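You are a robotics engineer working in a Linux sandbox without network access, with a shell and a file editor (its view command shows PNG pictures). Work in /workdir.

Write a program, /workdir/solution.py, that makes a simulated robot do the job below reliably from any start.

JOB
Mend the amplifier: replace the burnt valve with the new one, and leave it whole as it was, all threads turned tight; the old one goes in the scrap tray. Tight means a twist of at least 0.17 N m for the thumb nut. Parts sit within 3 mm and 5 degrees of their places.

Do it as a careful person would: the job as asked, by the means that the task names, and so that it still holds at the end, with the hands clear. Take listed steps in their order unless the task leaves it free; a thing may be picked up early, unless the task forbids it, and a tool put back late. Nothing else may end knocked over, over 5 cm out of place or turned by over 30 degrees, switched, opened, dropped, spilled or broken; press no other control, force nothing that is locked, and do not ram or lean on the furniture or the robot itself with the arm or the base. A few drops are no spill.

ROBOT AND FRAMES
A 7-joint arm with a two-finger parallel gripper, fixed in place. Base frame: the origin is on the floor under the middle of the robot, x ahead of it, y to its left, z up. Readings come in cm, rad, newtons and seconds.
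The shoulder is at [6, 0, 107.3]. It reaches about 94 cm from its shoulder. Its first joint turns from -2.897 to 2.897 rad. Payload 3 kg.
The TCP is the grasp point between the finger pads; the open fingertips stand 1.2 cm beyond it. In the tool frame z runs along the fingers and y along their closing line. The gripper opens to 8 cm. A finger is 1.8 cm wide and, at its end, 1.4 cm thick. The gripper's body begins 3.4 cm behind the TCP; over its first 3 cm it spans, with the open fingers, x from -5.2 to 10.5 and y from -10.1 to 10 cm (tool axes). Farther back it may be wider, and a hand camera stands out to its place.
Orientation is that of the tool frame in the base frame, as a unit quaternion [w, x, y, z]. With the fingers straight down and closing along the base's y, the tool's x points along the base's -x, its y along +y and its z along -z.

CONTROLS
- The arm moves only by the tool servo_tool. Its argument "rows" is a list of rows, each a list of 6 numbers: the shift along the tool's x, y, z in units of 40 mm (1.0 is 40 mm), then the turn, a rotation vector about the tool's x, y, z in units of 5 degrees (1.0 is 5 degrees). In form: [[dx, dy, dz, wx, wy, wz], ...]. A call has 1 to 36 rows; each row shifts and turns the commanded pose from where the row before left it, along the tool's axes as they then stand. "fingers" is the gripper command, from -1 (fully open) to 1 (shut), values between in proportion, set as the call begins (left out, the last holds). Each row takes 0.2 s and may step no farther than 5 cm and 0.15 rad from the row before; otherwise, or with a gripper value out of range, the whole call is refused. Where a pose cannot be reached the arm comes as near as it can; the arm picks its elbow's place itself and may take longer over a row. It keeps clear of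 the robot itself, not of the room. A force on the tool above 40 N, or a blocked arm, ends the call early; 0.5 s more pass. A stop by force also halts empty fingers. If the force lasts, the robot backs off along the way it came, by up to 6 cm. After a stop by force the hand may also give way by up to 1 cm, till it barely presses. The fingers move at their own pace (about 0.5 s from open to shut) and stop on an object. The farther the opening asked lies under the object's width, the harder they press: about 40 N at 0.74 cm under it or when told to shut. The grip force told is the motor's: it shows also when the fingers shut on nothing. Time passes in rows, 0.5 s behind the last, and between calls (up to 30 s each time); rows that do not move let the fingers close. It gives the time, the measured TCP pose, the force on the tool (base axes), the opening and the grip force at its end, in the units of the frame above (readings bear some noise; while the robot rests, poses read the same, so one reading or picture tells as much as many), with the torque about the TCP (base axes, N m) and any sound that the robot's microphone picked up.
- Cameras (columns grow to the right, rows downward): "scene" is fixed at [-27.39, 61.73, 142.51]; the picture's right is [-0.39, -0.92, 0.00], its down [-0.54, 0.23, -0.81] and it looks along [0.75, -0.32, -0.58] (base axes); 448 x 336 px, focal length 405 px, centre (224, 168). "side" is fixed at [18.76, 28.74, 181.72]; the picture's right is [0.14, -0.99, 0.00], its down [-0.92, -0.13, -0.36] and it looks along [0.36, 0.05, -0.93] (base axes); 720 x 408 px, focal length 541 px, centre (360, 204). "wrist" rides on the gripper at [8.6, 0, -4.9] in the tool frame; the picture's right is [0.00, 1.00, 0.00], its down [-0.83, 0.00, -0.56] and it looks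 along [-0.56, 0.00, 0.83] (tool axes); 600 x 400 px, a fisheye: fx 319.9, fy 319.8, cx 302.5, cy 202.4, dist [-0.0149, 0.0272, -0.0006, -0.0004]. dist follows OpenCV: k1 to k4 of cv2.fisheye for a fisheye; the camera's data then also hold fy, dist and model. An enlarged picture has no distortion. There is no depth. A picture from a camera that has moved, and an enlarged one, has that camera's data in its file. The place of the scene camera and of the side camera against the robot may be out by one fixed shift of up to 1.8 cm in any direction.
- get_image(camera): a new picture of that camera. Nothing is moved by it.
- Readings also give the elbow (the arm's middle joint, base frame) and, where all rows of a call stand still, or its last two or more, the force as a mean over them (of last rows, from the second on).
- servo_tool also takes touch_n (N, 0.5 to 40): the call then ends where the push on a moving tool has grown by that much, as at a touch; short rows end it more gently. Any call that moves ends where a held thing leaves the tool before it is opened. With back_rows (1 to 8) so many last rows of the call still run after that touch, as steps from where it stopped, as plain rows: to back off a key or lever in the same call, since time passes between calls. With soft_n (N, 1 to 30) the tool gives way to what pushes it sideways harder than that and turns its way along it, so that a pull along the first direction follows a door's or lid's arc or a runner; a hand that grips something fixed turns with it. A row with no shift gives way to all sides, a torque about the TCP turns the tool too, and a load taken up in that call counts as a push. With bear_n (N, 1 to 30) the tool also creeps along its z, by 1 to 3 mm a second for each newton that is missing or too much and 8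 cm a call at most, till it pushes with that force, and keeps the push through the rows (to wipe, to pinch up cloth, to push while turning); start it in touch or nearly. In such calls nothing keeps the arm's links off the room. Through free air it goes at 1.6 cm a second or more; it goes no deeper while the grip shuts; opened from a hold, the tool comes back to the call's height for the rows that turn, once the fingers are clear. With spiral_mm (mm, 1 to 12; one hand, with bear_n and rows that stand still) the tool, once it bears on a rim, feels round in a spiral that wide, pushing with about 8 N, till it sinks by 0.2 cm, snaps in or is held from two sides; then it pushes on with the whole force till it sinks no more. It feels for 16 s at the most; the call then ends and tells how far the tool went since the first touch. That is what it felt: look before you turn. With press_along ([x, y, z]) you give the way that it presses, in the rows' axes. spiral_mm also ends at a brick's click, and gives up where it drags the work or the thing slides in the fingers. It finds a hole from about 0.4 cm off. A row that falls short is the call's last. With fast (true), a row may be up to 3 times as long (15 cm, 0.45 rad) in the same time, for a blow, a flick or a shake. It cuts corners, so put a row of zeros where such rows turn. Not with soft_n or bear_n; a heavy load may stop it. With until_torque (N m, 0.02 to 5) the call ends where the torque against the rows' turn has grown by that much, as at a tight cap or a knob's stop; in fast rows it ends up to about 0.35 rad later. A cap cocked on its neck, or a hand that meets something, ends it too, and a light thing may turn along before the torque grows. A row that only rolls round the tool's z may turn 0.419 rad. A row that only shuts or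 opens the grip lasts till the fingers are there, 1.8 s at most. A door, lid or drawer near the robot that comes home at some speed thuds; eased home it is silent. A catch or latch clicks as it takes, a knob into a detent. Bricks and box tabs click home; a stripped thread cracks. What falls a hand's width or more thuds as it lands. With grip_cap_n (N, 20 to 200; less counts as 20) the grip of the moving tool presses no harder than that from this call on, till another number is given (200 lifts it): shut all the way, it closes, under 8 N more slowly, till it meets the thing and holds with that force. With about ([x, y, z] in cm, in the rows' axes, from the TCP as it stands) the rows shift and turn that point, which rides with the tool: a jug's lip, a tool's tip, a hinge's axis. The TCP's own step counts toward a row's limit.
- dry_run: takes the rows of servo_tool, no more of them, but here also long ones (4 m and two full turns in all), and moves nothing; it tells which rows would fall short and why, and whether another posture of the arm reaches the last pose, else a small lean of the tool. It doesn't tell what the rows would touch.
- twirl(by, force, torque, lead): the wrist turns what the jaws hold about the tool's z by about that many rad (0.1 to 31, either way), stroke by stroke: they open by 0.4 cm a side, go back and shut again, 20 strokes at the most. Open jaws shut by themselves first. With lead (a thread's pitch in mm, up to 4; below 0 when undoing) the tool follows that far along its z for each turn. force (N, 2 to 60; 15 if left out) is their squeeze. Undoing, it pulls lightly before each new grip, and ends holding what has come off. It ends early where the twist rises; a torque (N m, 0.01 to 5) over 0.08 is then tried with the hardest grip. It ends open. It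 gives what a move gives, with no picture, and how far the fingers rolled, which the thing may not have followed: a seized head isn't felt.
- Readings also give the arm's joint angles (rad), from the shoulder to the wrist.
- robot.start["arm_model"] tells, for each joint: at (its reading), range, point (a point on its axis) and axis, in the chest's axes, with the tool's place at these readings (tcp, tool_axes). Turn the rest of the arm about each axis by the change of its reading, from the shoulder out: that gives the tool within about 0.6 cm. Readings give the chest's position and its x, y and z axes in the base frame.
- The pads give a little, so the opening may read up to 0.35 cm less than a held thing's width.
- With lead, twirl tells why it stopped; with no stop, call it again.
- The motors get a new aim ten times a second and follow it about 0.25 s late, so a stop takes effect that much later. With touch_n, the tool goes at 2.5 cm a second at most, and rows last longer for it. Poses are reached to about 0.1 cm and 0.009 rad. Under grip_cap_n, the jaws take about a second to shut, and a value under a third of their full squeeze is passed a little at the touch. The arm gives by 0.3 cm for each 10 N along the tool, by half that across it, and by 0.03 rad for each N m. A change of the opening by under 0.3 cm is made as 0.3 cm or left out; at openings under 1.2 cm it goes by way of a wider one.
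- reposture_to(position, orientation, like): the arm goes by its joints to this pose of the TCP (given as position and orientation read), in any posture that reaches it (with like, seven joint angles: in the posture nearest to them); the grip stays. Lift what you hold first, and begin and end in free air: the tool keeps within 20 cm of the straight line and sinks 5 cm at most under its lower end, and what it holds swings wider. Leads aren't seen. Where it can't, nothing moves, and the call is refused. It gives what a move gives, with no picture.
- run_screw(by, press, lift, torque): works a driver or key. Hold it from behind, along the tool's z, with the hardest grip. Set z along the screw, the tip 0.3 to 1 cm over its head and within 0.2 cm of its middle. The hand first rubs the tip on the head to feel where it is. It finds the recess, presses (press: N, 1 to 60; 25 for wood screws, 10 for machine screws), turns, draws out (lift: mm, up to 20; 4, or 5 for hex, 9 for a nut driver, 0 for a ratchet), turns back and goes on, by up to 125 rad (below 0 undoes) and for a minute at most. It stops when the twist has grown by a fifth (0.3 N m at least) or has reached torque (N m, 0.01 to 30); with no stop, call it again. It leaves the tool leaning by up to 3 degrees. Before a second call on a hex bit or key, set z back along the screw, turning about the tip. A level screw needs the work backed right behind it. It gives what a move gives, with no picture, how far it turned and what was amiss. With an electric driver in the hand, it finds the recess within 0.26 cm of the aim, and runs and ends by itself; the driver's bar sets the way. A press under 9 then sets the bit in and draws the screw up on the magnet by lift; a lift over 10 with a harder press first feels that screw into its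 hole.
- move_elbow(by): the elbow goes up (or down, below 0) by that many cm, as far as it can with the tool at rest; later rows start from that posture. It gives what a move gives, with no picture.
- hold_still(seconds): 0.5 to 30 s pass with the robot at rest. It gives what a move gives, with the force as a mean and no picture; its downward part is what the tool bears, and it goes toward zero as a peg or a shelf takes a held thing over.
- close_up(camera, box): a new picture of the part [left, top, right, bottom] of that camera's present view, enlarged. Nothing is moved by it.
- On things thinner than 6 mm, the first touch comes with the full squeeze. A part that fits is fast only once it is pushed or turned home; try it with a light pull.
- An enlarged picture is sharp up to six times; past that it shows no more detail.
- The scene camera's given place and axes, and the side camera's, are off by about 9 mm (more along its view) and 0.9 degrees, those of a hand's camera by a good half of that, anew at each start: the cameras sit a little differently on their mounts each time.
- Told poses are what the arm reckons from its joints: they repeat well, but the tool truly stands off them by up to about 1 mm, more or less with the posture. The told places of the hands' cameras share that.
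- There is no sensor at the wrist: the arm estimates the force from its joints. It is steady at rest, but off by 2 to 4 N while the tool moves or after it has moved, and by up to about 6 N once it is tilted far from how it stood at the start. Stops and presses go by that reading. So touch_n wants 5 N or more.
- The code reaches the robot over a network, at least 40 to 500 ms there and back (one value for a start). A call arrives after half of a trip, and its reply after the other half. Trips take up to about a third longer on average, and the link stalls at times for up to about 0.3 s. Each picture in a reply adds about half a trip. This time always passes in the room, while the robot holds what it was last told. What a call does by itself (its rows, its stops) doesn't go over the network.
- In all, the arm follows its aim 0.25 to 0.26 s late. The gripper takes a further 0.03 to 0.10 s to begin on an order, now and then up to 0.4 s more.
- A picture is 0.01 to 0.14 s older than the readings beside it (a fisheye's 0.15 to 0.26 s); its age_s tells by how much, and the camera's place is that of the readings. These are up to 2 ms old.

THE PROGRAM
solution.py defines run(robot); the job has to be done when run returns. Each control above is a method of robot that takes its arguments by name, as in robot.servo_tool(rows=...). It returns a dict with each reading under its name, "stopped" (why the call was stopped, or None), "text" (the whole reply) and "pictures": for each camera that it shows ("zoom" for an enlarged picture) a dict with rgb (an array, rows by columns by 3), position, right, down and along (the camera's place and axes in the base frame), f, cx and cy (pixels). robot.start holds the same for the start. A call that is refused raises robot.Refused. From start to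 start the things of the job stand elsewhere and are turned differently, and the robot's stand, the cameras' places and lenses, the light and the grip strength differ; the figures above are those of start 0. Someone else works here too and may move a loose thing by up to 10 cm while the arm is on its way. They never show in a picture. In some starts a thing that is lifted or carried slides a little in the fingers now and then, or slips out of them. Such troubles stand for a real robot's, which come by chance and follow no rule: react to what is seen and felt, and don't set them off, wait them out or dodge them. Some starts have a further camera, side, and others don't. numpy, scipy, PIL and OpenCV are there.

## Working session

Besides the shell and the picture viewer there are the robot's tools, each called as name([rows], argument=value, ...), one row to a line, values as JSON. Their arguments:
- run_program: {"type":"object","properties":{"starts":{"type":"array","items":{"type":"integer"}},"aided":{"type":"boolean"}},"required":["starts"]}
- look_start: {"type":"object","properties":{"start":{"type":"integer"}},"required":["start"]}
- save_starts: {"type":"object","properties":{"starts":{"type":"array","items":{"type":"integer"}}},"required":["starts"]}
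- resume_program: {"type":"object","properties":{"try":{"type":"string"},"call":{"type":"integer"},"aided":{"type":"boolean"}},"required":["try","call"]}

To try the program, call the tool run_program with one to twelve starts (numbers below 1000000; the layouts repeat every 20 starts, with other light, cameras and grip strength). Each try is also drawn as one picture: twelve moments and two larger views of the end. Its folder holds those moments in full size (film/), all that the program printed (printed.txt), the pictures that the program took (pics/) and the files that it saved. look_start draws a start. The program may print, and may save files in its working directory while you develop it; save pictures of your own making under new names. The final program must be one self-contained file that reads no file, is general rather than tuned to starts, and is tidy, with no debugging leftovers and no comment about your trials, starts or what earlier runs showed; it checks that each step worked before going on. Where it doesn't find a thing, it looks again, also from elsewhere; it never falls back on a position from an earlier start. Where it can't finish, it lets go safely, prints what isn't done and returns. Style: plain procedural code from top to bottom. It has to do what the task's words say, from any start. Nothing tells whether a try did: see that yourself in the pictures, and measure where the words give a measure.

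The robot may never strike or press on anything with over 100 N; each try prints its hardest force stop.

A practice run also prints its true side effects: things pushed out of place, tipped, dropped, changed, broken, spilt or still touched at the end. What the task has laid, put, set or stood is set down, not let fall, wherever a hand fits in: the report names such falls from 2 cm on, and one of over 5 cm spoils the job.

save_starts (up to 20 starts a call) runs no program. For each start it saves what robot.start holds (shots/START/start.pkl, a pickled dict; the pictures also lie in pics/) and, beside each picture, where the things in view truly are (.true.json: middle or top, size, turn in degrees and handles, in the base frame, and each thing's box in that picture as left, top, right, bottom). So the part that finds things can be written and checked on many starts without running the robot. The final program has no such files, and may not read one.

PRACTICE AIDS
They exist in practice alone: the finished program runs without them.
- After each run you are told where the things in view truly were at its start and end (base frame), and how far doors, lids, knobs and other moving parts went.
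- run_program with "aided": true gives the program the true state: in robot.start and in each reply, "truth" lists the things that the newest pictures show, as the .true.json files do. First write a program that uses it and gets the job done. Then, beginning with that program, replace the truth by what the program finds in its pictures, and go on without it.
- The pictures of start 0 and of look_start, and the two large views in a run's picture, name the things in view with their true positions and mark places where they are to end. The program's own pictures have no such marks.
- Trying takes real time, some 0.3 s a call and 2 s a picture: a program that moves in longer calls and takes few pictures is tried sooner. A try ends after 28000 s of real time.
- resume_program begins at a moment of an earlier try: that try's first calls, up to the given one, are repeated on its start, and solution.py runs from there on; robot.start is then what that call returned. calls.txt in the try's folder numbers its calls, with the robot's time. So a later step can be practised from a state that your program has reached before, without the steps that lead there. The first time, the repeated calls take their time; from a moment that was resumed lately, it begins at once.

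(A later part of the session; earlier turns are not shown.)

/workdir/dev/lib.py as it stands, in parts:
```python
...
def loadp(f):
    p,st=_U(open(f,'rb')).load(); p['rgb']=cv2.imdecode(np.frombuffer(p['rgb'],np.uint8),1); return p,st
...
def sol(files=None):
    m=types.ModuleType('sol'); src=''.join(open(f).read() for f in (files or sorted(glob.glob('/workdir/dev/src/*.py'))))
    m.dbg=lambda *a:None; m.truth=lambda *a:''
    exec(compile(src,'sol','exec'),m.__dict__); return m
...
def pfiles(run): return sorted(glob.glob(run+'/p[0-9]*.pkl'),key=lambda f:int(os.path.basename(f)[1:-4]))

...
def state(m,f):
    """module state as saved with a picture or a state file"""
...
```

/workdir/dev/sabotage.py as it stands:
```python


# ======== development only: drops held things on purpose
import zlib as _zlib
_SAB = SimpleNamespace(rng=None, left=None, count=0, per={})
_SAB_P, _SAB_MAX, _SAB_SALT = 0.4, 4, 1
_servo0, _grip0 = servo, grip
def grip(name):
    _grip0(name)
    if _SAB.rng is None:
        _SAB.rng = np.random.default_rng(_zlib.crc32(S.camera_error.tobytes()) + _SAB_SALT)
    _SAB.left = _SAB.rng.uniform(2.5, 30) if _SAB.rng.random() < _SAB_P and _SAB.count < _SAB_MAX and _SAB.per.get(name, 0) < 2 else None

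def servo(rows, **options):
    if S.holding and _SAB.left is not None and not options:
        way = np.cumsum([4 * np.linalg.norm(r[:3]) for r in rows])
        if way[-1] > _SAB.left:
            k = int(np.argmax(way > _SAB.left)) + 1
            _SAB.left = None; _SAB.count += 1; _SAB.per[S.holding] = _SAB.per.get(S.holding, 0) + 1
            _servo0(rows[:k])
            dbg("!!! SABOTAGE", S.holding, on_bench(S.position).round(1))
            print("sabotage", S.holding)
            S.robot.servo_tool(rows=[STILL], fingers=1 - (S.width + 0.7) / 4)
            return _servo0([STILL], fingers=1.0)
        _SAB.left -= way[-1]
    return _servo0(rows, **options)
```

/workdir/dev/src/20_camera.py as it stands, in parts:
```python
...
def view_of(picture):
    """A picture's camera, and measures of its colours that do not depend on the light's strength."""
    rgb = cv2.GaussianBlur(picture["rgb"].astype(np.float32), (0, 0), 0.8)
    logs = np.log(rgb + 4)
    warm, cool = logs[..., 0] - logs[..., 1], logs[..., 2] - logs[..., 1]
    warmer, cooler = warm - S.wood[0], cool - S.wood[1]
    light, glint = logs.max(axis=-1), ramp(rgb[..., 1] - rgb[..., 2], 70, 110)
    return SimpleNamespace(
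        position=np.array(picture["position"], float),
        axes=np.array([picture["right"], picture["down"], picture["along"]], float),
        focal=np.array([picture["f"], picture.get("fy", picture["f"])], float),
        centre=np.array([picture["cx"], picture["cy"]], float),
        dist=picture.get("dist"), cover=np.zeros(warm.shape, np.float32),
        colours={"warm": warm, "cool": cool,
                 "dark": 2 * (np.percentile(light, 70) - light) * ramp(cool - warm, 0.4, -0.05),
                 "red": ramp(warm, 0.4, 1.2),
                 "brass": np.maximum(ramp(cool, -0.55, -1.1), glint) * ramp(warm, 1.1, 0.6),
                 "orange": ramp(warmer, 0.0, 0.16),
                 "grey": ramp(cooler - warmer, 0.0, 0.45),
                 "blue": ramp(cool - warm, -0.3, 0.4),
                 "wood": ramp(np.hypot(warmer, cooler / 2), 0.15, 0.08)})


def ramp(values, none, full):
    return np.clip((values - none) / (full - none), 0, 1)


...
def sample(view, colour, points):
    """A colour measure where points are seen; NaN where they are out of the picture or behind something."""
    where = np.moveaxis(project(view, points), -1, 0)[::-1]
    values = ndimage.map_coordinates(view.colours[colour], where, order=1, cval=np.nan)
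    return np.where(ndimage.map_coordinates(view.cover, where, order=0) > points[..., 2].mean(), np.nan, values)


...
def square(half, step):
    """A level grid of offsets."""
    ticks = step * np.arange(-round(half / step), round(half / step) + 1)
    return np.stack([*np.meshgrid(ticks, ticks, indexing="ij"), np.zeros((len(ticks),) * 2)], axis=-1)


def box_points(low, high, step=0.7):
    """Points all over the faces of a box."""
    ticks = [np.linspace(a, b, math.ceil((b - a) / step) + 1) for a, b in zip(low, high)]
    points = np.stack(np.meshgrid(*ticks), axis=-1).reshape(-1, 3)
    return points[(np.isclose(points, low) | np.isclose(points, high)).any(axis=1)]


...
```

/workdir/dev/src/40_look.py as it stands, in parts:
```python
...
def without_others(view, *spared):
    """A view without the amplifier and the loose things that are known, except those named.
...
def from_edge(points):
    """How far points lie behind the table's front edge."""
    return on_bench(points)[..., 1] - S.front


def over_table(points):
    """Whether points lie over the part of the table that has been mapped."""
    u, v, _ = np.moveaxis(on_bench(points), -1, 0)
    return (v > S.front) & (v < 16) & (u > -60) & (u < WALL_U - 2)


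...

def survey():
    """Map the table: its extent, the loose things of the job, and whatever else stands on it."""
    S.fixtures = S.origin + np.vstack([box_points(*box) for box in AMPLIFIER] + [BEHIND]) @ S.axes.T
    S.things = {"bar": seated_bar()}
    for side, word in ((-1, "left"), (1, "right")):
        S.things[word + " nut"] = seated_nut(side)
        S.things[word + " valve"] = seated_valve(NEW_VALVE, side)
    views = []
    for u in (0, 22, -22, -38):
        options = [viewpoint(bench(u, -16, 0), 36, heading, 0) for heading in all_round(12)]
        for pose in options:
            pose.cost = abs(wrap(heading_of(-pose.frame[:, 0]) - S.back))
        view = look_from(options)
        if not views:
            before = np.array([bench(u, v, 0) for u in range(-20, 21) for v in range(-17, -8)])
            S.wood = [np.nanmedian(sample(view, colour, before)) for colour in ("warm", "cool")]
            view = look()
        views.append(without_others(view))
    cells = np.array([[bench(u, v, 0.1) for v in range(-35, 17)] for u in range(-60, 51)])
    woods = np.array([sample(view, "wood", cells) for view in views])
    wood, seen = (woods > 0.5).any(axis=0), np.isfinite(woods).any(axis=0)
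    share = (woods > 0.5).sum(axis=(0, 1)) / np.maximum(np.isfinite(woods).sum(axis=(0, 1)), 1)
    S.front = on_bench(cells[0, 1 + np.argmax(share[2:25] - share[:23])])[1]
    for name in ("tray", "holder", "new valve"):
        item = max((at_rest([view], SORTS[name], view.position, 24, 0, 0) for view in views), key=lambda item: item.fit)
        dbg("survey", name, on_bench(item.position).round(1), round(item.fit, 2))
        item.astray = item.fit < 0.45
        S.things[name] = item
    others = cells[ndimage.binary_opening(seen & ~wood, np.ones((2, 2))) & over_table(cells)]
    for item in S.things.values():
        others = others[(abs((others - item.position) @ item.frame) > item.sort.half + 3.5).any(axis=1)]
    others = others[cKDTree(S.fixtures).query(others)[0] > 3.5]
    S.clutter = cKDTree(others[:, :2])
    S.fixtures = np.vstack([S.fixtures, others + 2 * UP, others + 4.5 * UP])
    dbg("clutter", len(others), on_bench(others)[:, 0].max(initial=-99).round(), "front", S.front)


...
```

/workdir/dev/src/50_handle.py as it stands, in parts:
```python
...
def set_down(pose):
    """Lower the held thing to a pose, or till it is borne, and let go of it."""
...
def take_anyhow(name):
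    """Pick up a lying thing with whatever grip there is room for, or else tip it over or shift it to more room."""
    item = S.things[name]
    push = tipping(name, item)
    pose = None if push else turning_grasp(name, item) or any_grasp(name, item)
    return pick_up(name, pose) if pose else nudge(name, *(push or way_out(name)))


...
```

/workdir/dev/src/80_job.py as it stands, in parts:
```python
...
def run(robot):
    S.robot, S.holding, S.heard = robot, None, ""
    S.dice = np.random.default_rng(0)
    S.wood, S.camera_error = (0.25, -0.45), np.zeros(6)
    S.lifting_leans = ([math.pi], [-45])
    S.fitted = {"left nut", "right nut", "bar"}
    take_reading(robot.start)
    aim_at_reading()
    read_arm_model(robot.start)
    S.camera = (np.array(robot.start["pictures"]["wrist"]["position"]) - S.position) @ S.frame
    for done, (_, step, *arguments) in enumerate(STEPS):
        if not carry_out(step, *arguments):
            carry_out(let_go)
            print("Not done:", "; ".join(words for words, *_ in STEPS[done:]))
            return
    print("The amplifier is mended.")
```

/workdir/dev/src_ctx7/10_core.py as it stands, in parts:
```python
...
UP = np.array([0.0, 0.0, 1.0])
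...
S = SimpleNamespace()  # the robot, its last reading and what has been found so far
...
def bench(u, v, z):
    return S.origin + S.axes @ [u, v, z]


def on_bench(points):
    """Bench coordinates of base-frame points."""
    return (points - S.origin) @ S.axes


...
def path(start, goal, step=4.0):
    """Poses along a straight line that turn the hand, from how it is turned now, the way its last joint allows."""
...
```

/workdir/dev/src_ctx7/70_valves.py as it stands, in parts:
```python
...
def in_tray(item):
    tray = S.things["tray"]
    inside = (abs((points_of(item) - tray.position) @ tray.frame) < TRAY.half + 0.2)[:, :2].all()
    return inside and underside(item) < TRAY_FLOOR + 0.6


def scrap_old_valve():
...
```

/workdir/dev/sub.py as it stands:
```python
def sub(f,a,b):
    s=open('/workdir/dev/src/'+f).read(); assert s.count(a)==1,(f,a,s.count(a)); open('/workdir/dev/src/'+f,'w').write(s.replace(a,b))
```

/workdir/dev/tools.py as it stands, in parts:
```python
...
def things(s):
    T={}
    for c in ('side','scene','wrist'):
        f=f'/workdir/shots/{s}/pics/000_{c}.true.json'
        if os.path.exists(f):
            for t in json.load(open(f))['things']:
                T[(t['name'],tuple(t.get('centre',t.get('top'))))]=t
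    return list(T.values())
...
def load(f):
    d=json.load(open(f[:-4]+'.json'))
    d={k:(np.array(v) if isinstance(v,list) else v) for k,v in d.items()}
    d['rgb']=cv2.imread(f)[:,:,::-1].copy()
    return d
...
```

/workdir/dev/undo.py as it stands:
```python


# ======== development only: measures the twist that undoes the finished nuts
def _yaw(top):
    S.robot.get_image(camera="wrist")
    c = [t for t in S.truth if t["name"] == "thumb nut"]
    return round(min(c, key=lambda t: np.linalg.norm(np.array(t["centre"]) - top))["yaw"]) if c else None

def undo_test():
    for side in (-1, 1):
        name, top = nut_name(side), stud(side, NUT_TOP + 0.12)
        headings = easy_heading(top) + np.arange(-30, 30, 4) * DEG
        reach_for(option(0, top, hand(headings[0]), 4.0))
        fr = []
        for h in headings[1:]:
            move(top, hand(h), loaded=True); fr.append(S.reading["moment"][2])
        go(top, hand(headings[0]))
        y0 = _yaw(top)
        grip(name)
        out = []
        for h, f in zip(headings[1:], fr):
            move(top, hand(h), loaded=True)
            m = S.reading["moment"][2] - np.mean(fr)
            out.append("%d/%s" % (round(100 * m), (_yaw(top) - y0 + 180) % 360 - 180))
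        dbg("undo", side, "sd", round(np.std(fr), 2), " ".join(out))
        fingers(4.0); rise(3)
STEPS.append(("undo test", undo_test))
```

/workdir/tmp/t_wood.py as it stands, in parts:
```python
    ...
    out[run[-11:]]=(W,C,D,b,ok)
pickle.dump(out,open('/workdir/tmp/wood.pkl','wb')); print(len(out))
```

```bash
cd /workdir && python3 - <<'E'
import pickle,numpy as np,warnings
warnings.simplefilter('ignore')
from scipy import ndimage
out=pickle.load(open('/workdir/tmp/wood.pkl','rb'))
op=lambda a: ndimage.grey_opening(np.nan_to_num(np.nanmin(a,axis=0)),size=(2,2))
r=[]
for k,(W,C,D,b,ok) in out.items():
    e=op(np.hypot(W+0.02,(C-0.04)/2)+0.04*D.clip(0,2))
    neck=(b[...,0]<-56.5)&(abs(b[...,1]+2.2)<2.5); board=(b[...,0]<-56.5)&(abs(b[...,1]-7)<2.5)
    r.append((e[ok&(b[...,0]>-49)].max(),np.median(e[neck]),np.median(e[board])))
print(np.percentile(r,[0,5,50,95,100],axis=0).round(3))
import sys
sys.path.insert(0,'dev')
from sub import sub
f='20_camera.py'
sub(f,'''    light, glint = logs.max(axis=-1), ramp(rgb[..., 1] - rgb[..., 2], 70, 110)
''','''    light, glint = logs.max(axis=-1), ramp(rgb[..., 1] - rgb[..., 2], 70, 110)
    dark = 2 * (np.percentile(light, 70) - light) * ramp(cool - warm, 0.4, -0.05)
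''')
sub(f,'''        colours={"warm": warm, "cool": cool,
                 "dark": 2 * (np.percentile(light, 70) - light) * ramp(cool - warm, 0.4, -0.05),
''','''        colours={"warm": warm, "cool": cool, "dark": dark,
''')
sub(f,'''"wood": ramp(np.hypot(warmer, cooler / 2), 0.15, 0.08)})''','''"wood": ramp(np.hypot(warmer + 0.02, cooler / 2 - 0.02) + 0.04 * dark.clip(0, 2), 0.18, 0.1)})''')
f='40_look.py'
sub(f,'''def survey():
    """Map the table: its extent, the loose things of the job, and whatever else stands on it."""
''','''def map_table(views):
    """Find the table's front edge and what stands on it that is no part of the job, small brass parts too."""
    cells = np.array([[bench(u, v, 0.1) for v in range(-35, 17)] for u in range(-60, 51)])
    woods = np.array([sample(view, "wood", cells) for view in views])
    share = (woods > 0.5).sum(axis=(0, 1)) / np.maximum(np.isfinite(woods).sum(axis=(0, 1)), 1)
    S.front = on_bench(cells[0, 1 + np.argmax(share[2:25] - share[:23])])[1]
    covered = ndimage.binary_opening(np.isfinite(woods).any(axis=0) & ~(woods > 0.5).any(axis=0), np.ones((2, 2)))
    patches = cells[:, :, None] + square(0.4, 0.2).reshape(-1, 3) + 0.5 * UP
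    for view in views:
        covered |= (sample(view, "brass", patches) > 0.5).mean(axis=-1) > 0.25
    return cells[covered & over_table(cells) & (from_edge(cells) > 1.5)]


def survey():
    """Map the table: its extent, the loose things of the job, and whatever else stands on it."""
''')
sub(f,'''    cells = np.array([[bench(u, v, 0.1) for v in range(-35, 17)] for u in range(-60, 51)])
    woods = np.array([sample(view, "wood", cells) for view in views])
    wood, seen = (woods > 0.5).any(axis=0), np.isfinite(woods).any(axis=0)
    share = (woods > 0.5).sum(axis=(0, 1)) / np.maximum(np.isfinite(woods).sum(axis=(0, 1)), 1)
    S.front = on_bench(cells[0, 1 + np.argmax(share[2:25] - share[:23])])[1]
    for name in''','''    others = map_table(views)
    for name in''')
sub(f,'''    others = cells[ndimage.binary_opening(seen & ~wood, np.ones((2, 2))) & over_table(cells)]
''','')
sub(f,'''    """Find the table's front edge and what stands on it that is no part of the job, small brass parts too."""''','''    """Find the table's front edge, and return the places that something covers, be it a small brass part."""''')
E
cat > tmp/t_map.py <<'E'
import sys,time; sys.path.insert(0,'/workdir/dev')
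from lib import *
m=sol(); S=m.S
res=[]
for run in sorted(glob.glob('/workdir/runs/03[0-9]_start*')+glob.glob('/workdir/runs/04*_start*')):
    try:
        fs=[f for f in pfiles(run)[:16] if 'survey' in loadp(f)[1].get('who','')][1:]
        if len(fs)<4: continue
        views=[]
        for f in fs:
            p,v=state(m,f); views.append(m.without_others(v))
        state(m,run+'/state_04.pkl')
    except Exception as e:
        continue
    o=m.map_table(views)
    for item in S.things.values():
        o = o[(abs((o - item.position) @ item.frame) > item.sort.half + 3.5).any(axis=1)]
    b=m.on_bench(o); amp=np.vstack([m.box_points(*box) for box in m.AMPLIFIER] + [m.BEHIND]); b=b[m.cKDTree(amp).query(b)[0]>3.5]
    B=[(-51.3,-9.7),(-56.5,-9.7),(-51.2,-14.9),(-56.4,-14.9)]
    res.append((round(S.front),min(int((np.hypot(*(b[:,:2]-c).T)<1.8).sum()) for c in B),int((b[:,0]>-49).sum()),len(b)))
print(np.array(res).T)
E
python3 tmp/t_map.py
```

```text
[[0.063 0.047 0.14 ]
 [0.067 0.152 0.146]
 [0.078 0.163 0.165]
 [0.092 0.176 0.184]
 [0.104 0.193 0.191]]
[[-21 -21 -21 -21 -21 -21 -21 -21 -21 -21 -21 -21 -21 -21 -21 -21 -21 -21
  -21 -21 -21 -21 -21 -21 -21 -21 -21 -21 -21 -21 -21 -21 -21 -21 -21 -21
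  -21 -21 -21 -21 -21 -21 -21 -21 -21 -21 -21 -21 -21 -21 -21 -21 -21 -21
  -21 -21 -21 -21 -21]
 [  6   5   4   4   5   5   4   6   5   6   5   5   5   6   5   5   4   5
    5   5   5   5   6   5   5   5   5   6   4   5   4   5   6   5   5   4
    5   5   4   5   5   4   5   4   4   5   4   5   5   6   4   5   5   5
    5   5   5   6   5]
 [  0   0   0   0   0   0   0   0   0   0   0   3   0   0   0   0   0   0
    0   0   1   0   0   0   0   0   0   0   0   0   0   0   0   0   0   0
    0   0   0   0   0   0   0   0   0   0   0   0   0   0   0   0   0   0
    0   0   0   0   0]
 [117 132 133 125 113  83 124 133 117 125 140 153 112 129 120 139 120 120
  100 132 134 119 124 132 133 119 117 131 113 115 111 122 117 128 124 122
  108 132 104 120 123 105 128 114 106 109 114 128 112 116  97 111 112 118
  121 125 131 138 127]]
```

```bash
cd /workdir && sed -i 's|^    res.append|    if (b[:,0]>-49).any(): print(run,b[b[:,0]>-49].round().tolist(),{k:m.on_bench(i.position).round(1).tolist() for k,i in S.things.items() if k in ("holder","new valve")})\n    res.append|; s|^print(np.array(res).T)||' tmp/t_map.py && python3 tmp/t_map.py; sed -n '/^def scrap_old_valve/,/^# ---/p' dev/src/70_valves.py
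```

```text
/workdir/runs/034_start7 [[-49.0, -14.0, 0.0], [-49.0, -10.0, 0.0], [-49.0, -9.0, 0.0]] {'holder': [-29.5, -7.5, 1.1], 'new valve': [-24.4, -5.5, 1.6]}
/workdir/runs/035_start35 [[-49.0, -10.0, 0.0]] {'holder': [-24.9, -4.1, 1.1], 'new valve': [-34.4, -5.2, 1.6]}
def scrap_old_valve():
    name = "old valve"
    tray = locate("tray")
    for _ in range(12):
        if S.holding:
            pose = must_choose(tray_layings(tray))
            travel(pose.position + 5 * UP, pose.frame)
            check_grip()
            still_there("tray")
            set_down(pose)
        elif name in S.fitted or stands(locate(name)):
            pull_old_valve()
        elif in_tray(S.things[name]):
            return
        else:
            take_anyhow(name)
    raise Mishap("the old valve does not stay in the tray")


# ---------------------------------------------------------------- the new valve
```

```bash
cd /workdir && python3 - <<'E'
import sys
sys.path.insert(0,'dev')
from sub import sub
f='70_valves.py'
sub(f,'''def scrap_old_valve():
    name = "old valve"
''','''def scrap_old_valve():
    """Lay the burnt valve in the tray; if it slips, it is taken up again from wherever it has landed."""
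    name = "old valve"
''')
sub(f,'''            set_down(pose)
        elif name in S.fitted''','''            set_down(pose)
            S.scrapped = True
        elif name in S.fitted''')
sub(f,'''        elif in_tray(S.things[name]):
            return
        else:
            take_anyhow(name)
''','''        elif in_tray(S.things[name]) and (S.scrapped or S.setbacks > 2):
            return
        else:
            S.scrapped = False
            take_anyhow(name)
''')
sub('80_job.py','''    S.robot, S.holding, S.heard = robot, None, ""
''','''    S.robot, S.holding, S.heard, S.scrapped = robot, None, "", False
''')
E
sed -i 's/_SAB_P, _SAB_MAX, _SAB_SALT = 0.4, 4, 1/_SAB_P, _SAB_MAX, _SAB_SALT = 0.4, 4, 1/' dev/sabotage.py; dev/build.sh dev dev/sabotage.py
```

```text
(no output)
```

run_program(starts=[65,71,72,93,101,104,107,108,109,110,116,119], aided=true)

```text
start 65: the program ran to its end; ended at 1605 s after 675 calls; force stops 0; side effects: none; picture: runs/041_start65/film.png
truly, at the start (base frame, cm): retainer bar middle [36.3, -49.7, 88.4], turned -135.0 degrees; valve middle [38.8, -47.2, 83.2], turned -135.0 degrees; valve middle [58.4, -35.4, 75.5], turned -165.0 degrees; thumb nut middle [42.8, -43.2, 89.5], turned -135.0 degrees; thumb nut middle [29.8, -56.2, 89.5], turned -135.0 degrees; burnt valve middle [33.7, -52.3, 83.2], turned -135.0 degrees; scrap tray top [17.2, -67.4, 74.4], turned -135.0 degrees; valve holder middle [51.1, -29.2, 75.1], turned -135.0 degrees; valve amplifier middle [38.6, -52.0, 82.1], turned -135.0 degrees
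truly, at the end (base frame, cm): retainer bar middle [36.2, -49.7, 88.4], turned -135.0 degrees; valve middle [38.8, -47.1, 83.2], turned -135.0 degrees; valve middle [33.7, -52.1, 83.2], turned 179.0 degrees; thumb nut middle [42.8, -43.1, 89.5], turned 125.0 degrees; thumb nut middle [29.7, -56.1, 89.5], turned -94.0 degrees; burnt valve middle [17.1, -67.4, 75.9], turned -134.0 degrees; scrap tray top [17.2, -67.4, 74.4], turned -135.0 degrees; scrap tray middle [17.2, -67.4, 75.5], turned -135.0 degrees; valve amplifier middle [38.6, -52.0, 82.1], turned -135.0 degrees; amplifier leaflet middle [48.3, -74.6, 87.3], turned -134.0 degrees
sabotage left nut
Setback: the left nut slipped out of the fingers
sabotage right nut
Setback: the right nut slipped out of the fingers
Setback: the right nut slipped out of the fingers
sabotage old valve
Setback: the old valve slipped out of the fingers
sabotage left nut
Setback: the left nut slipped out of the fingers
The amplifier is mended.

start 71: the program ran to its end; ended at 3566 s after 1481 calls; force stops 0; side effects: none; picture: runs/041_start71/film.png
truly, at the start (base frame, cm): retainer bar middle [56.8, 22.1, 88.4], turned -45.0 degrees; valve middle [54.2, 24.7, 83.2], turned -45.0 degrees; valve middle [38.0, 48.0, 75.5], turned -58.0 degrees; thumb nut middle [50.3, 28.6, 89.5], turned -45.0 degrees; thumb nut middle [63.3, 15.6, 89.5], turned -45.0 degrees; burnt valve middle [59.3, 19.6, 83.2], turned -45.0 degrees; scrap tray top [74.5, 3.0, 74.4], turned -45.0 degrees; valve holder middle [42.6, 45.0, 75.1], turned -71.0 degrees
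truly, at the end (base frame, cm): retainer bar middle [34.8, 56.9, 74.5], turned -135.0 degrees; valve middle [54.2, 24.7, 83.2], turned -45.0 degrees; valve middle [50.6, 30.9, 81.1], turned -109.0 degrees; thumb nut middle [33.4, 32.7, 74.6], turned 72.0 degrees; thumb nut middle [24.9, 41.1, 74.6], turned 120.0 degrees; burnt valve middle [75.5, 4.1, 75.9], turned -53.0 degrees; scrap tray top [74.5, 3.0, 74.4], turned -45.0 degrees; amplifier leaflet middle [76.8, 40.0, 87.3], turned -48.0 degrees; valve amplifier middle [59.1, 24.5, 82.1], turned -45.0 degrees; scrap tray middle [74.5, 3.0, 75.5], turned -45.0 degrees
sabotage new valve
Setback: the new valve slipped out of the fingers
sabotage old valve
Setback: the old valve slipped out of the fingers
sabotage old valve
Setback: the old valve slipped out of the fingers
sabotage new valve
Setback: the new valve slipped out of the fingers
Setback: the new valve was not found
Setback: the new valve was not found
Setback: the new valve was not found
Setback: the new valve was not found
Setback: the new valve was not found
Setback: the new valve was not found
Setback: the new valve was not found
Setback: the new valve was not found
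Setback: the new valve was not found
Setback: the new valve was not found
Setback: the new valve was not found
Setback: the new valve was not found
Setback: the new valve was not found
Not done: plug in the new valve; put the bar back; put the left nut back; put the right nut back; tighten the left nut; tighten the right nut; see that the burnt valve is still in the tray; look the amplifier over

start 72: the program ran to its end; ended at 1790 s after 631 calls; force stops 0; side effects: none; picture: runs/041_start72/film.png
truly, at the start (base frame, cm): retainer bar middle [63.9, 43.3, 88.4], turned -45.0 degrees; valve middle [61.3, 45.9, 83.2], turned -45.0 degrees; valve middle [40.8, 62.2, 75.5], turned 21.0 degrees; thumb nut middle [57.3, 49.9, 89.5], turned -45.0 degrees; thumb nut middle [70.4, 36.8, 89.5], turned -45.0 degrees; burnt valve middle [66.4, 40.8, 83.2], turned -45.0 degrees; scrap tray top [81.5, 24.3, 74.4], turned -45.0 degrees; knurled bushing middle [17.1, 69.2, 74.4], turned -45.0 degrees
truly, at the end (base frame, cm): retainer bar middle [63.9, 43.3, 88.4], turned -45.0 degrees; valve middle [61.3, 45.9, 83.2], turned -45.0 degrees; valve middle [66.3, 40.8, 83.2], turned 89.0 degrees; thumb nut middle [57.3, 49.8, 89.5], turned 71.0 degrees; thumb nut middle [70.3, 36.8, 89.5], turned -31.0 degrees; burnt valve middle [81.5, 24.7, 75.9], turned 118.0 degrees; scrap tray top [81.5, 24.3, 74.4], turned -45.0 degrees; valve amplifier middle [66.1, 45.7, 82.1], turned -45.0 degrees; scrap tray middle [81.5, 24.3, 75.5], turned -45.0 degrees; amplifier leaflet middle [94.7, 59.2, 87.3], turned -38.0 degrees; valve holder middle [46.5, 56.7, 75.1], turned -60.0 degrees
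sabotage new valve
Setback: the new valve slipped out of the fingers
sabotage new valve
Setback: the new valve slipped out of the fingers
sabotage bar
Setback: the bar slipped out of the fingers
sabotage left nut
Setback: the left nut slipped out of the fingers
The amplifier is mended.

start 93: the program ran to its end; ended at 1985 s after 859 calls; force stops 0; side effects: none; picture: runs/041_start93/film.png
truly, at the start (base frame, cm): retainer bar middle [53.2, 39.8, 88.4], turned -45.0 degrees; valve middle [50.7, 42.4, 83.2], turned -45.0 degrees; valve middle [45.5, 58.2, 75.5], turned -33.0 degrees; thumb nut middle [46.7, 46.3, 89.5], turned -45.0 degrees; thumb nut middle [59.8, 33.3, 89.5], turned -45.0 degrees; burnt valve middle [55.8, 37.3, 83.2], turned -45.0 degrees; scrap tray top [70.9, 20.7, 74.4], turned -45.0 degrees
truly, at the end (base frame, cm): retainer bar middle [53.3, 39.7, 88.4], turned -45.0 degrees; valve middle [50.7, 42.3, 83.2], turned -45.0 degrees; valve middle [55.7, 37.2, 83.2], turned -46.0 degrees; thumb nut middle [46.7, 46.3, 89.5], turned -72.0 degrees; thumb nut middle [59.7, 33.3, 89.5], turned 115.0 degrees; burnt valve middle [70.2, 20.1, 75.9], turned -46.0 degrees; scrap tray top [70.9, 20.7, 74.4], turned -45.0 degrees; scrap tray middle [70.9, 20.7, 75.5], turned -45.0 degrees; valve amplifier middle [55.5, 42.1, 82.1], turned -45.0 degrees; amplifier leaflet middle [65.3, 63.8, 87.3], turned -43.0 degrees
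Setback: the new valve slipped out of the fingers
sabotage new valve
Setback: the new valve slipped out of the fingers
sabotage left nut
Setback: the left nut slipped out of the fingers
sabotage new valve
Setback: the new valve slipped out of the fingers
Setback: the new valve slipped out of the fingers
Setback: the left nut does not go on its stud
Setback: the right nut is not between the fingers
Setback: the right nut slipped out of the fingers
sabotage right nut
Setback: the right nut slipped out of the fingers
The amplifier is mended.

start 101: the program ran to its end; ended at 1524 s after 575 calls; force stops 0; side effects: none; picture: runs/041_start101/film.png
truly, at the start (base frame, cm): retainer bar middle [32.8, -46.2, 88.4], turned -135.0 degrees; valve middle [35.3, -43.6, 83.2], turned -135.0 degrees; valve middle [36.6, -25.4, 75.5], turned -147.0 degrees; thumb nut middle [39.3, -39.7, 89.5], turned -135.0 degrees; thumb nut middle [26.3, -52.7, 89.5], turned -135.0 degrees; burnt valve middle [30.2, -48.7, 83.2], turned -135.0 degrees; scrap tray top [13.7, -63.8, 74.4], turned -135.0 degrees; valve holder middle [47.6, -25.6, 75.1], turned -135.0 degrees; valve amplifier middle [35.1, -48.5, 82.1], turned -135.0 degrees
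truly, at the end (base frame, cm): retainer bar middle [32.8, -46.1, 88.4], turned -135.0 degrees; valve middle [35.3, -43.6, 83.2], turned -135.0 degrees; valve middle [30.2, -48.7, 83.2], turned 179.0 degrees; thumb nut middle [39.3, -39.6, 89.5], turned -122.0 degrees; thumb nut middle [26.2, -52.6, 89.5], turned -105.0 degrees; burnt valve middle [13.6, -63.9, 75.9], turned 59.0 degrees; scrap tray top [13.7, -63.8, 74.4], turned -135.0 degrees; valve amplifier middle [35.1, -48.5, 82.1], turned -135.0 degrees; scrap tray middle [13.7, -63.8, 75.5], turned -135.0 degrees; amplifier leaflet middle [59.7, -59.1, 87.3], turned -135.0 degrees; valve holder middle [47.6, -25.7, 75.1], turned -135.0 degrees
sabotage new valve
Setback: the new valve slipped out of the fingers
sabotage new valve
Setback: the new valve slipped out of the fingers
sabotage left nut
Setback: the left nut slipped out of the fingers
sabotage left nut
Setback: the left nut slipped out of the fingers
Setback: the bar is no longer where it was
The amplifier is mended.

start 104: the program ran to its end; ended at 1477 s after 608 calls; force stops 0; side effects: retainer nut on the floor; picture: runs/041_start104/film.png
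truly, at the start (base frame, cm): retainer bar middle [49.7, 29.2, 88.4], turned -45.0 degrees; valve middle [47.2, 31.7, 83.2], turned -45.0 degrees; valve middle [33.6, 47.6, 75.5], turned 55.0 degrees; thumb nut middle [43.2, 35.7, 89.5], turned -45.0 degrees; thumb nut middle [56.2, 22.7, 89.5], turned -45.0 degrees; burnt valve middle [52.3, 26.6, 83.2], turned -45.0 degrees; scrap tray top [67.4, 10.1, 74.4], turned -45.0 degrees; valve amplifier middle [52.0, 31.5, 82.1], turned -45.0 degrees
truly, at the end (base frame, cm): retainer bar middle [49.7, 29.2, 88.4], turned -45.0 degrees; valve middle [47.2, 31.7, 83.2], turned -45.0 degrees; valve middle [29.3, 44.0, 79.3], turned 143.0 degrees; thumb nut middle [26.4, 59.6, 74.6], turned 52.0 degrees; thumb nut middle [32.6, -63.3, 1.2], turned -91.0 degrees; burnt valve middle [52.3, 26.6, 83.2], turned -45.0 degrees; scrap tray top [67.4, 10.1, 74.4], turned -45.0 degrees; scrap tray middle [67.4, 10.1, 75.5], turned -45.0 degrees; amplifier leaflet middle [72.7, 43.4, 87.3], turned -52.0 degrees
sabotage new valve
Setback: the new valve slipped out of the fingers
Setback: the right nut slipped out of the fingers
Setback: the right nut was not found
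Setback: the right nut was not found
Setback: the right nut was not found
Setback: the right nut was not found
Setback: the right nut was not found
Setback: the right nut was not found
Setback: the right nut was not found
Setback: the right nut was not found
Setback: the right nut was not found
Setback: the right nut was not found
Setback: the right nut was not found
Setback: the right nut was not found
Setback: the right nut was not found
Not done: take off the right nut; take off the bar; find the burnt valve; lay the burnt valve in the scrap tray; plug in the new valve; put the bar back; put the left nut back; put the right nut back; tighten the left nut; tighten the right nut; see that the burnt valve is still in the tray; look the amplifier over

start 107: the program ran to its end; ended at 1733 s after 634 calls; force stops 0; side effects: none; picture: runs/041_start107/film.png
truly, at the start (base frame, cm): retainer bar middle [39.8, -60.3, 88.4], turned -135.0 degrees; valve middle [42.4, -57.8, 83.2], turned -135.0 degrees; valve middle [53.4, -39.2, 75.5], turned 72.0 degrees; thumb nut middle [46.3, -53.8, 89.5], turned -135.0 degrees; thumb nut middle [33.3, -66.8, 89.5], turned -135.0 degrees; burnt valve middle [37.3, -62.9, 83.2], turned -135.0 degrees; scrap tray top [20.7, -78.0, 74.4], turned -135.0 degrees
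truly, at the end (base frame, cm): retainer bar middle [39.7, -60.3, 88.4], turned -135.0 degrees; valve middle [42.3, -57.7, 83.2], turned -135.0 degrees; valve middle [37.2, -62.8, 83.2], turned -46.0 degrees; thumb nut middle [46.3, -53.8, 89.5], turned -81.0 degrees; thumb nut middle [33.3, -66.7, 89.5], turned -46.0 degrees; burnt valve middle [20.7, -78.1, 75.9], turned 45.0 degrees; scrap tray top [20.7, -78.0, 74.4], turned -135.0 degrees; valve amplifier middle [42.1, -62.6, 82.1], turned -135.0 degrees; scrap tray middle [20.7, -78.0, 75.5], turned -135.0 degrees; amplifier leaflet middle [54.8, -85.9, 87.3], turned -148.0 degrees; valve holder middle [55.4, -34.0, 75.1], turned -150.0 degrees
sabotage bar
Setback: the bar slipped out of the fingers
Setback: the bar slipped out of the fingers
Setback: the old valve slipped out of the fingers
Setback: the bar is no longer where it was
sabotage bar
Setback: the bar slipped out of the fingers
sabotage left nut
Setback: the left nut slipped out of the fingers
Setback: the left nut slipped out of the fingers
Setback: the left nut slipped out of the fingers
The amplifier is mended.

start 108: the program ran to its end; ended at 624 s after 286 calls; force stops 0; side effects: none; picture: runs/041_start108/film.png
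truly, at the start (base frame, cm): retainer bar middle [67.4, 18.6, 88.4], turned -45.0 degrees; valve middle [64.8, 21.1, 83.2], turned -45.0 degrees; valve middle [57.9, 36.9, 75.5], turned -169.0 degrees; thumb nut middle [60.9, 25.1, 89.5], turned -45.0 degrees; thumb nut middle [73.9, 12.1, 89.5], turned -45.0 degrees; burnt valve middle [69.9, 16.0, 83.2], turned -45.0 degrees; scrap tray top [85.1, -0.5, 74.4], turned -45.0 degrees
truly, at the end (base frame, cm): retainer bar middle [67.4, 18.6, 88.4], turned -45.0 degrees; valve middle [64.8, 21.1, 83.2], turned -45.0 degrees; valve middle [46.8, 33.5, 79.3], turned -83.0 degrees; thumb nut middle [56.6, 20.8, 74.6], turned -167.0 degrees; thumb nut middle [73.9, 12.1, 89.5], turned -45.0 degrees; burnt valve middle [69.9, 16.0, 83.2], turned -45.0 degrees; scrap tray top [85.1, -0.5, 74.4], turned -45.0 degrees; valve amplifier middle [69.7, 20.9, 82.1], turned -45.0 degrees; valve holder middle [46.9, 33.5, 75.1], turned -45.0 degrees; amplifier leaflet middle [82.7, 46.5, 87.3], turned -25.0 degrees; scrap tray middle [85.1, -0.5, 75.5], turned -45.0 degrees
sabotage left nut
Setback: the left nut slipped out of the fingers
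Setback: the left nut cannot be got at
Setback: the left nut cannot be got at
Setback: the left nut cannot be got at
Setback: the left nut cannot be got at
Setback: the left nut cannot be got at
Setback: the left nut cannot be got at
Setback: the left nut cannot be got at
Setback: the left nut cannot be got at
Setback: the left nut cannot be got at
Setback: the left nut cannot be got at
Setback: the left nut cannot be got at
Setback: the left nut cannot be got at
Setback: the left nut cannot be got at
Not done: take off the left nut; take off the right nut; take off the bar; find the burnt valve; lay the burnt valve in the scrap tray; plug in the new valve; put the bar back; put the left nut back; put the right nut back; tighten the left nut; tighten the right nut; see that the burnt valve is still in the tray; look the amplifier over

start 109: the program ran to its end; ended at 2946 s after 1174 calls; force stops 0; side effects: none; picture: runs/041_start109/film.png
truly, at the start (base frame, cm): retainer bar middle [63.9, 43.3, 88.4], turned -45.0 degrees; valve middle [61.3, 45.9, 83.2], turned -45.0 degrees; valve middle [43.5, 46.1, 75.5], turned -20.0 degrees; thumb nut middle [57.3, 49.9, 89.5], turned -45.0 degrees; thumb nut middle [70.4, 36.8, 89.5], turned -45.0 degrees; burnt valve middle [66.4, 40.8, 83.2], turned -45.0 degrees; scrap tray top [81.5, 24.3, 74.4], turned -45.0 degrees
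truly, at the end (base frame, cm): retainer bar middle [35.6, 71.7, 74.5], turned 45.0 degrees; valve middle [61.3, 45.9, 83.2], turned -45.0 degrees; valve middle [47.9, 42.9, 79.3], turned -43.0 degrees; thumb nut middle [42.6, 64.6, 74.6], turned 89.0 degrees; thumb nut middle [35.7, 57.3, 74.6], turned -117.0 degrees; burnt valve middle [76.7, 32.6, 75.5], turned 142.0 degrees; scrap tray top [81.5, 24.3, 74.4], turned -45.0 degrees; scrap tray middle [81.5, 24.3, 75.5], turned -45.0 degrees; valve amplifier middle [66.2, 45.7, 82.1], turned -45.0 degrees; valve holder middle [47.8, 42.7, 75.1], turned -7.0 degrees; amplifier leaflet middle [93.6, 63.4, 87.3], turned -43.0 degrees
sabotage right nut
Setback: the right nut slipped out of the fingers
sabotage right nut
Setback: the right nut slipped out of the fingers
sabotage old valve
Setback: the old valve slipped out of the fingers
Setback: the fingertips do not meet the old valve
Setback: the fingertips do not meet the old valve
Setback: the fingertips do not meet the old valve
Setback: the fingertips do not meet the old valve
Setback: the fingertips do not meet the old valve
Setback: the old valve was not found
Setback: the fingertips do not meet the old valve
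Setback: the fingertips do not meet the old valve
Setback: the fingertips do not meet the old valve
Setback: the fingertips do not meet the old valve
Setback: the fingertips do not meet the old valve
Setback: the old valve was not found
Setback: the fingertips do not meet the old valve
Not done: lay the burnt valve in the scrap tray; plug in the new valve; put the bar back; put the left nut back; put the right nut back; tighten the left nut; tighten the right nut; see that the burnt valve is still in the tray; look the amplifier over

start 110: the program ran to its end; ended at 1725 s after 595 calls; force stops 0; side effects: none; picture: runs/041_start110/film.png
truly, at the start (base frame, cm): retainer bar middle [56.8, 29.2, 88.4], turned -45.0 degrees; valve middle [54.2, 31.7, 83.2], turned -45.0 degrees; valve middle [36.2, 29.5, 75.5], turned -60.0 degrees; thumb nut middle [50.3, 35.7, 89.5], turned -45.0 degrees; thumb nut middle [63.3, 22.7, 89.5], turned -45.0 degrees; burnt valve middle [59.3, 26.7, 83.2], turned -45.0 degrees; scrap tray top [74.5, 10.1, 74.4], turned -45.0 degrees; valve holder middle [32.2, 34.2, 75.1], turned -49.0 degrees; valve amplifier middle [59.1, 31.5, 82.1], turned -45.0 degrees
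truly, at the end (base frame, cm): retainer bar middle [56.7, 29.1, 88.4], turned -45.0 degrees; valve middle [54.1, 31.7, 83.2], turned -45.0 degrees; valve middle [59.2, 26.6, 83.2], turned 45.0 degrees; thumb nut middle [50.2, 35.7, 89.5], turned 30.0 degrees; thumb nut middle [63.2, 22.6, 89.5], turned -109.0 degrees; burnt valve middle [74.8, 10.4, 75.9], turned 149.0 degrees; scrap tray top [74.5, 10.1, 74.4], turned -45.0 degrees; valve amplifier middle [59.0, 31.5, 82.1], turned -45.0 degrees; valve holder middle [32.2, 34.2, 75.1], turned -49.0 degrees; amplifier leaflet middle [78.1, 53.8, 87.3], turned -42.0 degrees; scrap tray middle [74.5, 10.1, 75.5], turned -45.0 degrees
sabotage left nut
Setback: the left nut slipped out of the fingers
sabotage left nut
Setback: the left nut slipped out of the fingers
Setback: the left nut is not between the fingers
sabotage right nut
Setback: the right nut slipped out of the fingers
sabotage bar
Setback: the bar slipped out of the fingers
The amplifier is mended.

start 116: the program ran to its end; ended at 2248 s after 982 calls; force stops 0; side effects: none; picture: runs/041_start116/film.png
truly, at the start (base frame, cm): retainer bar middle [56.8, 43.3, 88.4], turned -45.0 degrees; valve middle [54.2, 45.9, 83.2], turned -45.0 degrees; valve middle [47.0, 60.3, 75.5], turned -12.0 degrees; thumb nut middle [50.3, 49.9, 89.5], turned -45.0 degrees; thumb nut middle [63.3, 36.8, 89.5], turned -45.0 degrees; burnt valve middle [59.3, 40.8, 83.2], turned -45.0 degrees; scrap tray top [74.5, 24.3, 74.4], turned -45.0 degrees
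truly, at the end (base frame, cm): retainer bar middle [22.8, 57.6, 74.5], turned -45.0 degrees; valve middle [54.2, 45.9, 83.2], turned -45.0 degrees; valve middle [36.2, 58.1, 79.3], turned 162.0 degrees; thumb nut middle [33.4, 73.8, 74.6], turned 97.0 degrees; thumb nut middle [75.0, 8.1, 74.6], turned 122.0 degrees; burnt valve middle [69.3, 31.6, 75.5], turned -42.0 degrees; scrap tray top [74.6, 24.2, 74.4], turned -45.0 degrees; scrap tray middle [74.6, 24.2, 75.5], turned -45.0 degrees; valve amplifier middle [59.1, 45.7, 82.1], turned -45.0 degrees; amplifier leaflet middle [71.8, 71.8, 87.3], turned -46.0 degrees
sabotage new valve
Setback: the new valve slipped out of the fingers
sabotage right nut
Setback: the right nut slipped out of the fingers
sabotage right nut
Setback: the right nut slipped out of the fingers
sabotage old valve
Setback: the old valve slipped out of the fingers
Setback: the fingertips do not meet the old valve
Setback: the fingertips do not meet the old valve
Setback: the old valve was not found
Setback: the old valve is no longer where it was
Setback: the old valve is no longer where it was
Setback: the fingertips do not meet the old valve
Setback: the fingertips do not meet the old valve
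Setback: the old valve is no longer where it was
Setback: the old valve is no longer where it was
Setback: the old valve is no longer where it was
Setback: the old valve is no longer where it was
Setback: the old valve was not found
Setback: the fingertips do not meet the old valve
Not done: lay the burnt valve in the scrap tray; plug in the new valve; put the bar back; put the left nut back; put the right nut back; tighten the left nut; tighten the right nut; see that the burnt valve is still in the tray; look the amplifier over

start 119: the program ran to its end; ended at 1005 s after 405 calls; force stops 0; side effects: none; picture: runs/041_start119/film.png
truly, at the start (base frame, cm): retainer bar middle [25.7, -67.4, 88.4], turned -135.0 degrees; valve middle [28.2, -64.8, 83.2], turned -135.0 degrees; valve middle [41.7, -55.2, 75.5], turned 123.0 degrees; thumb nut middle [32.2, -60.9, 89.5], turned -135.0 degrees; thumb nut middle [19.2, -73.9, 89.5], turned -135.0 degrees; burnt valve middle [23.1, -69.9, 83.2], turned -135.0 degrees; scrap tray top [6.6, -85.1, 74.4], turned -135.0 degrees
truly, at the end (base frame, cm): retainer bar middle [37.0, -36.3, 74.5], turned -135.0 degrees; valve middle [28.2, -64.8, 83.2], turned -135.0 degrees; valve middle [40.6, -47.0, 79.3], turned -160.0 degrees; thumb nut middle [56.1, -44.1, 74.6], turned 0.0 degrees; thumb nut middle [0.2, -73.0, 74.6], turned -51.0 degrees; burnt valve middle [-8.3, -87.3, 75.5], turned -158.0 degrees; scrap tray top [6.6, -85.1, 74.4], turned -135.0 degrees; scrap tray middle [6.6, -85.1, 75.5], turned -135.0 degrees; valve amplifier middle [28.0, -69.7, 82.1], turned -135.0 degrees
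sabotage right nut
Setback: the right nut slipped out of the fingers
sabotage bar
Setback: the bar slipped out of the fingers
sabotage old valve
Setback: the old valve slipped out of the fingers
Setback: the hand has no room
Setback: the hand has no room
Setback: the hand has no room
Setback: the hand has no room
Setback: the hand has no room
Setback: the hand has no room
Setback: the hand has no room
Setback: the hand has no room
Setback: the hand has no room
Setback: the hand has no room
Setback: the hand has no room
Setback: the hand has no room
Setback: the hand has no room
Not done: lay the burnt valve in the scrap tray; plug in the new valve; put the bar back; put the left nut back; put the right nut back; tighten the left nut; tighten the right nut; see that the burnt valve is still in the tray; look the amplifier over
```

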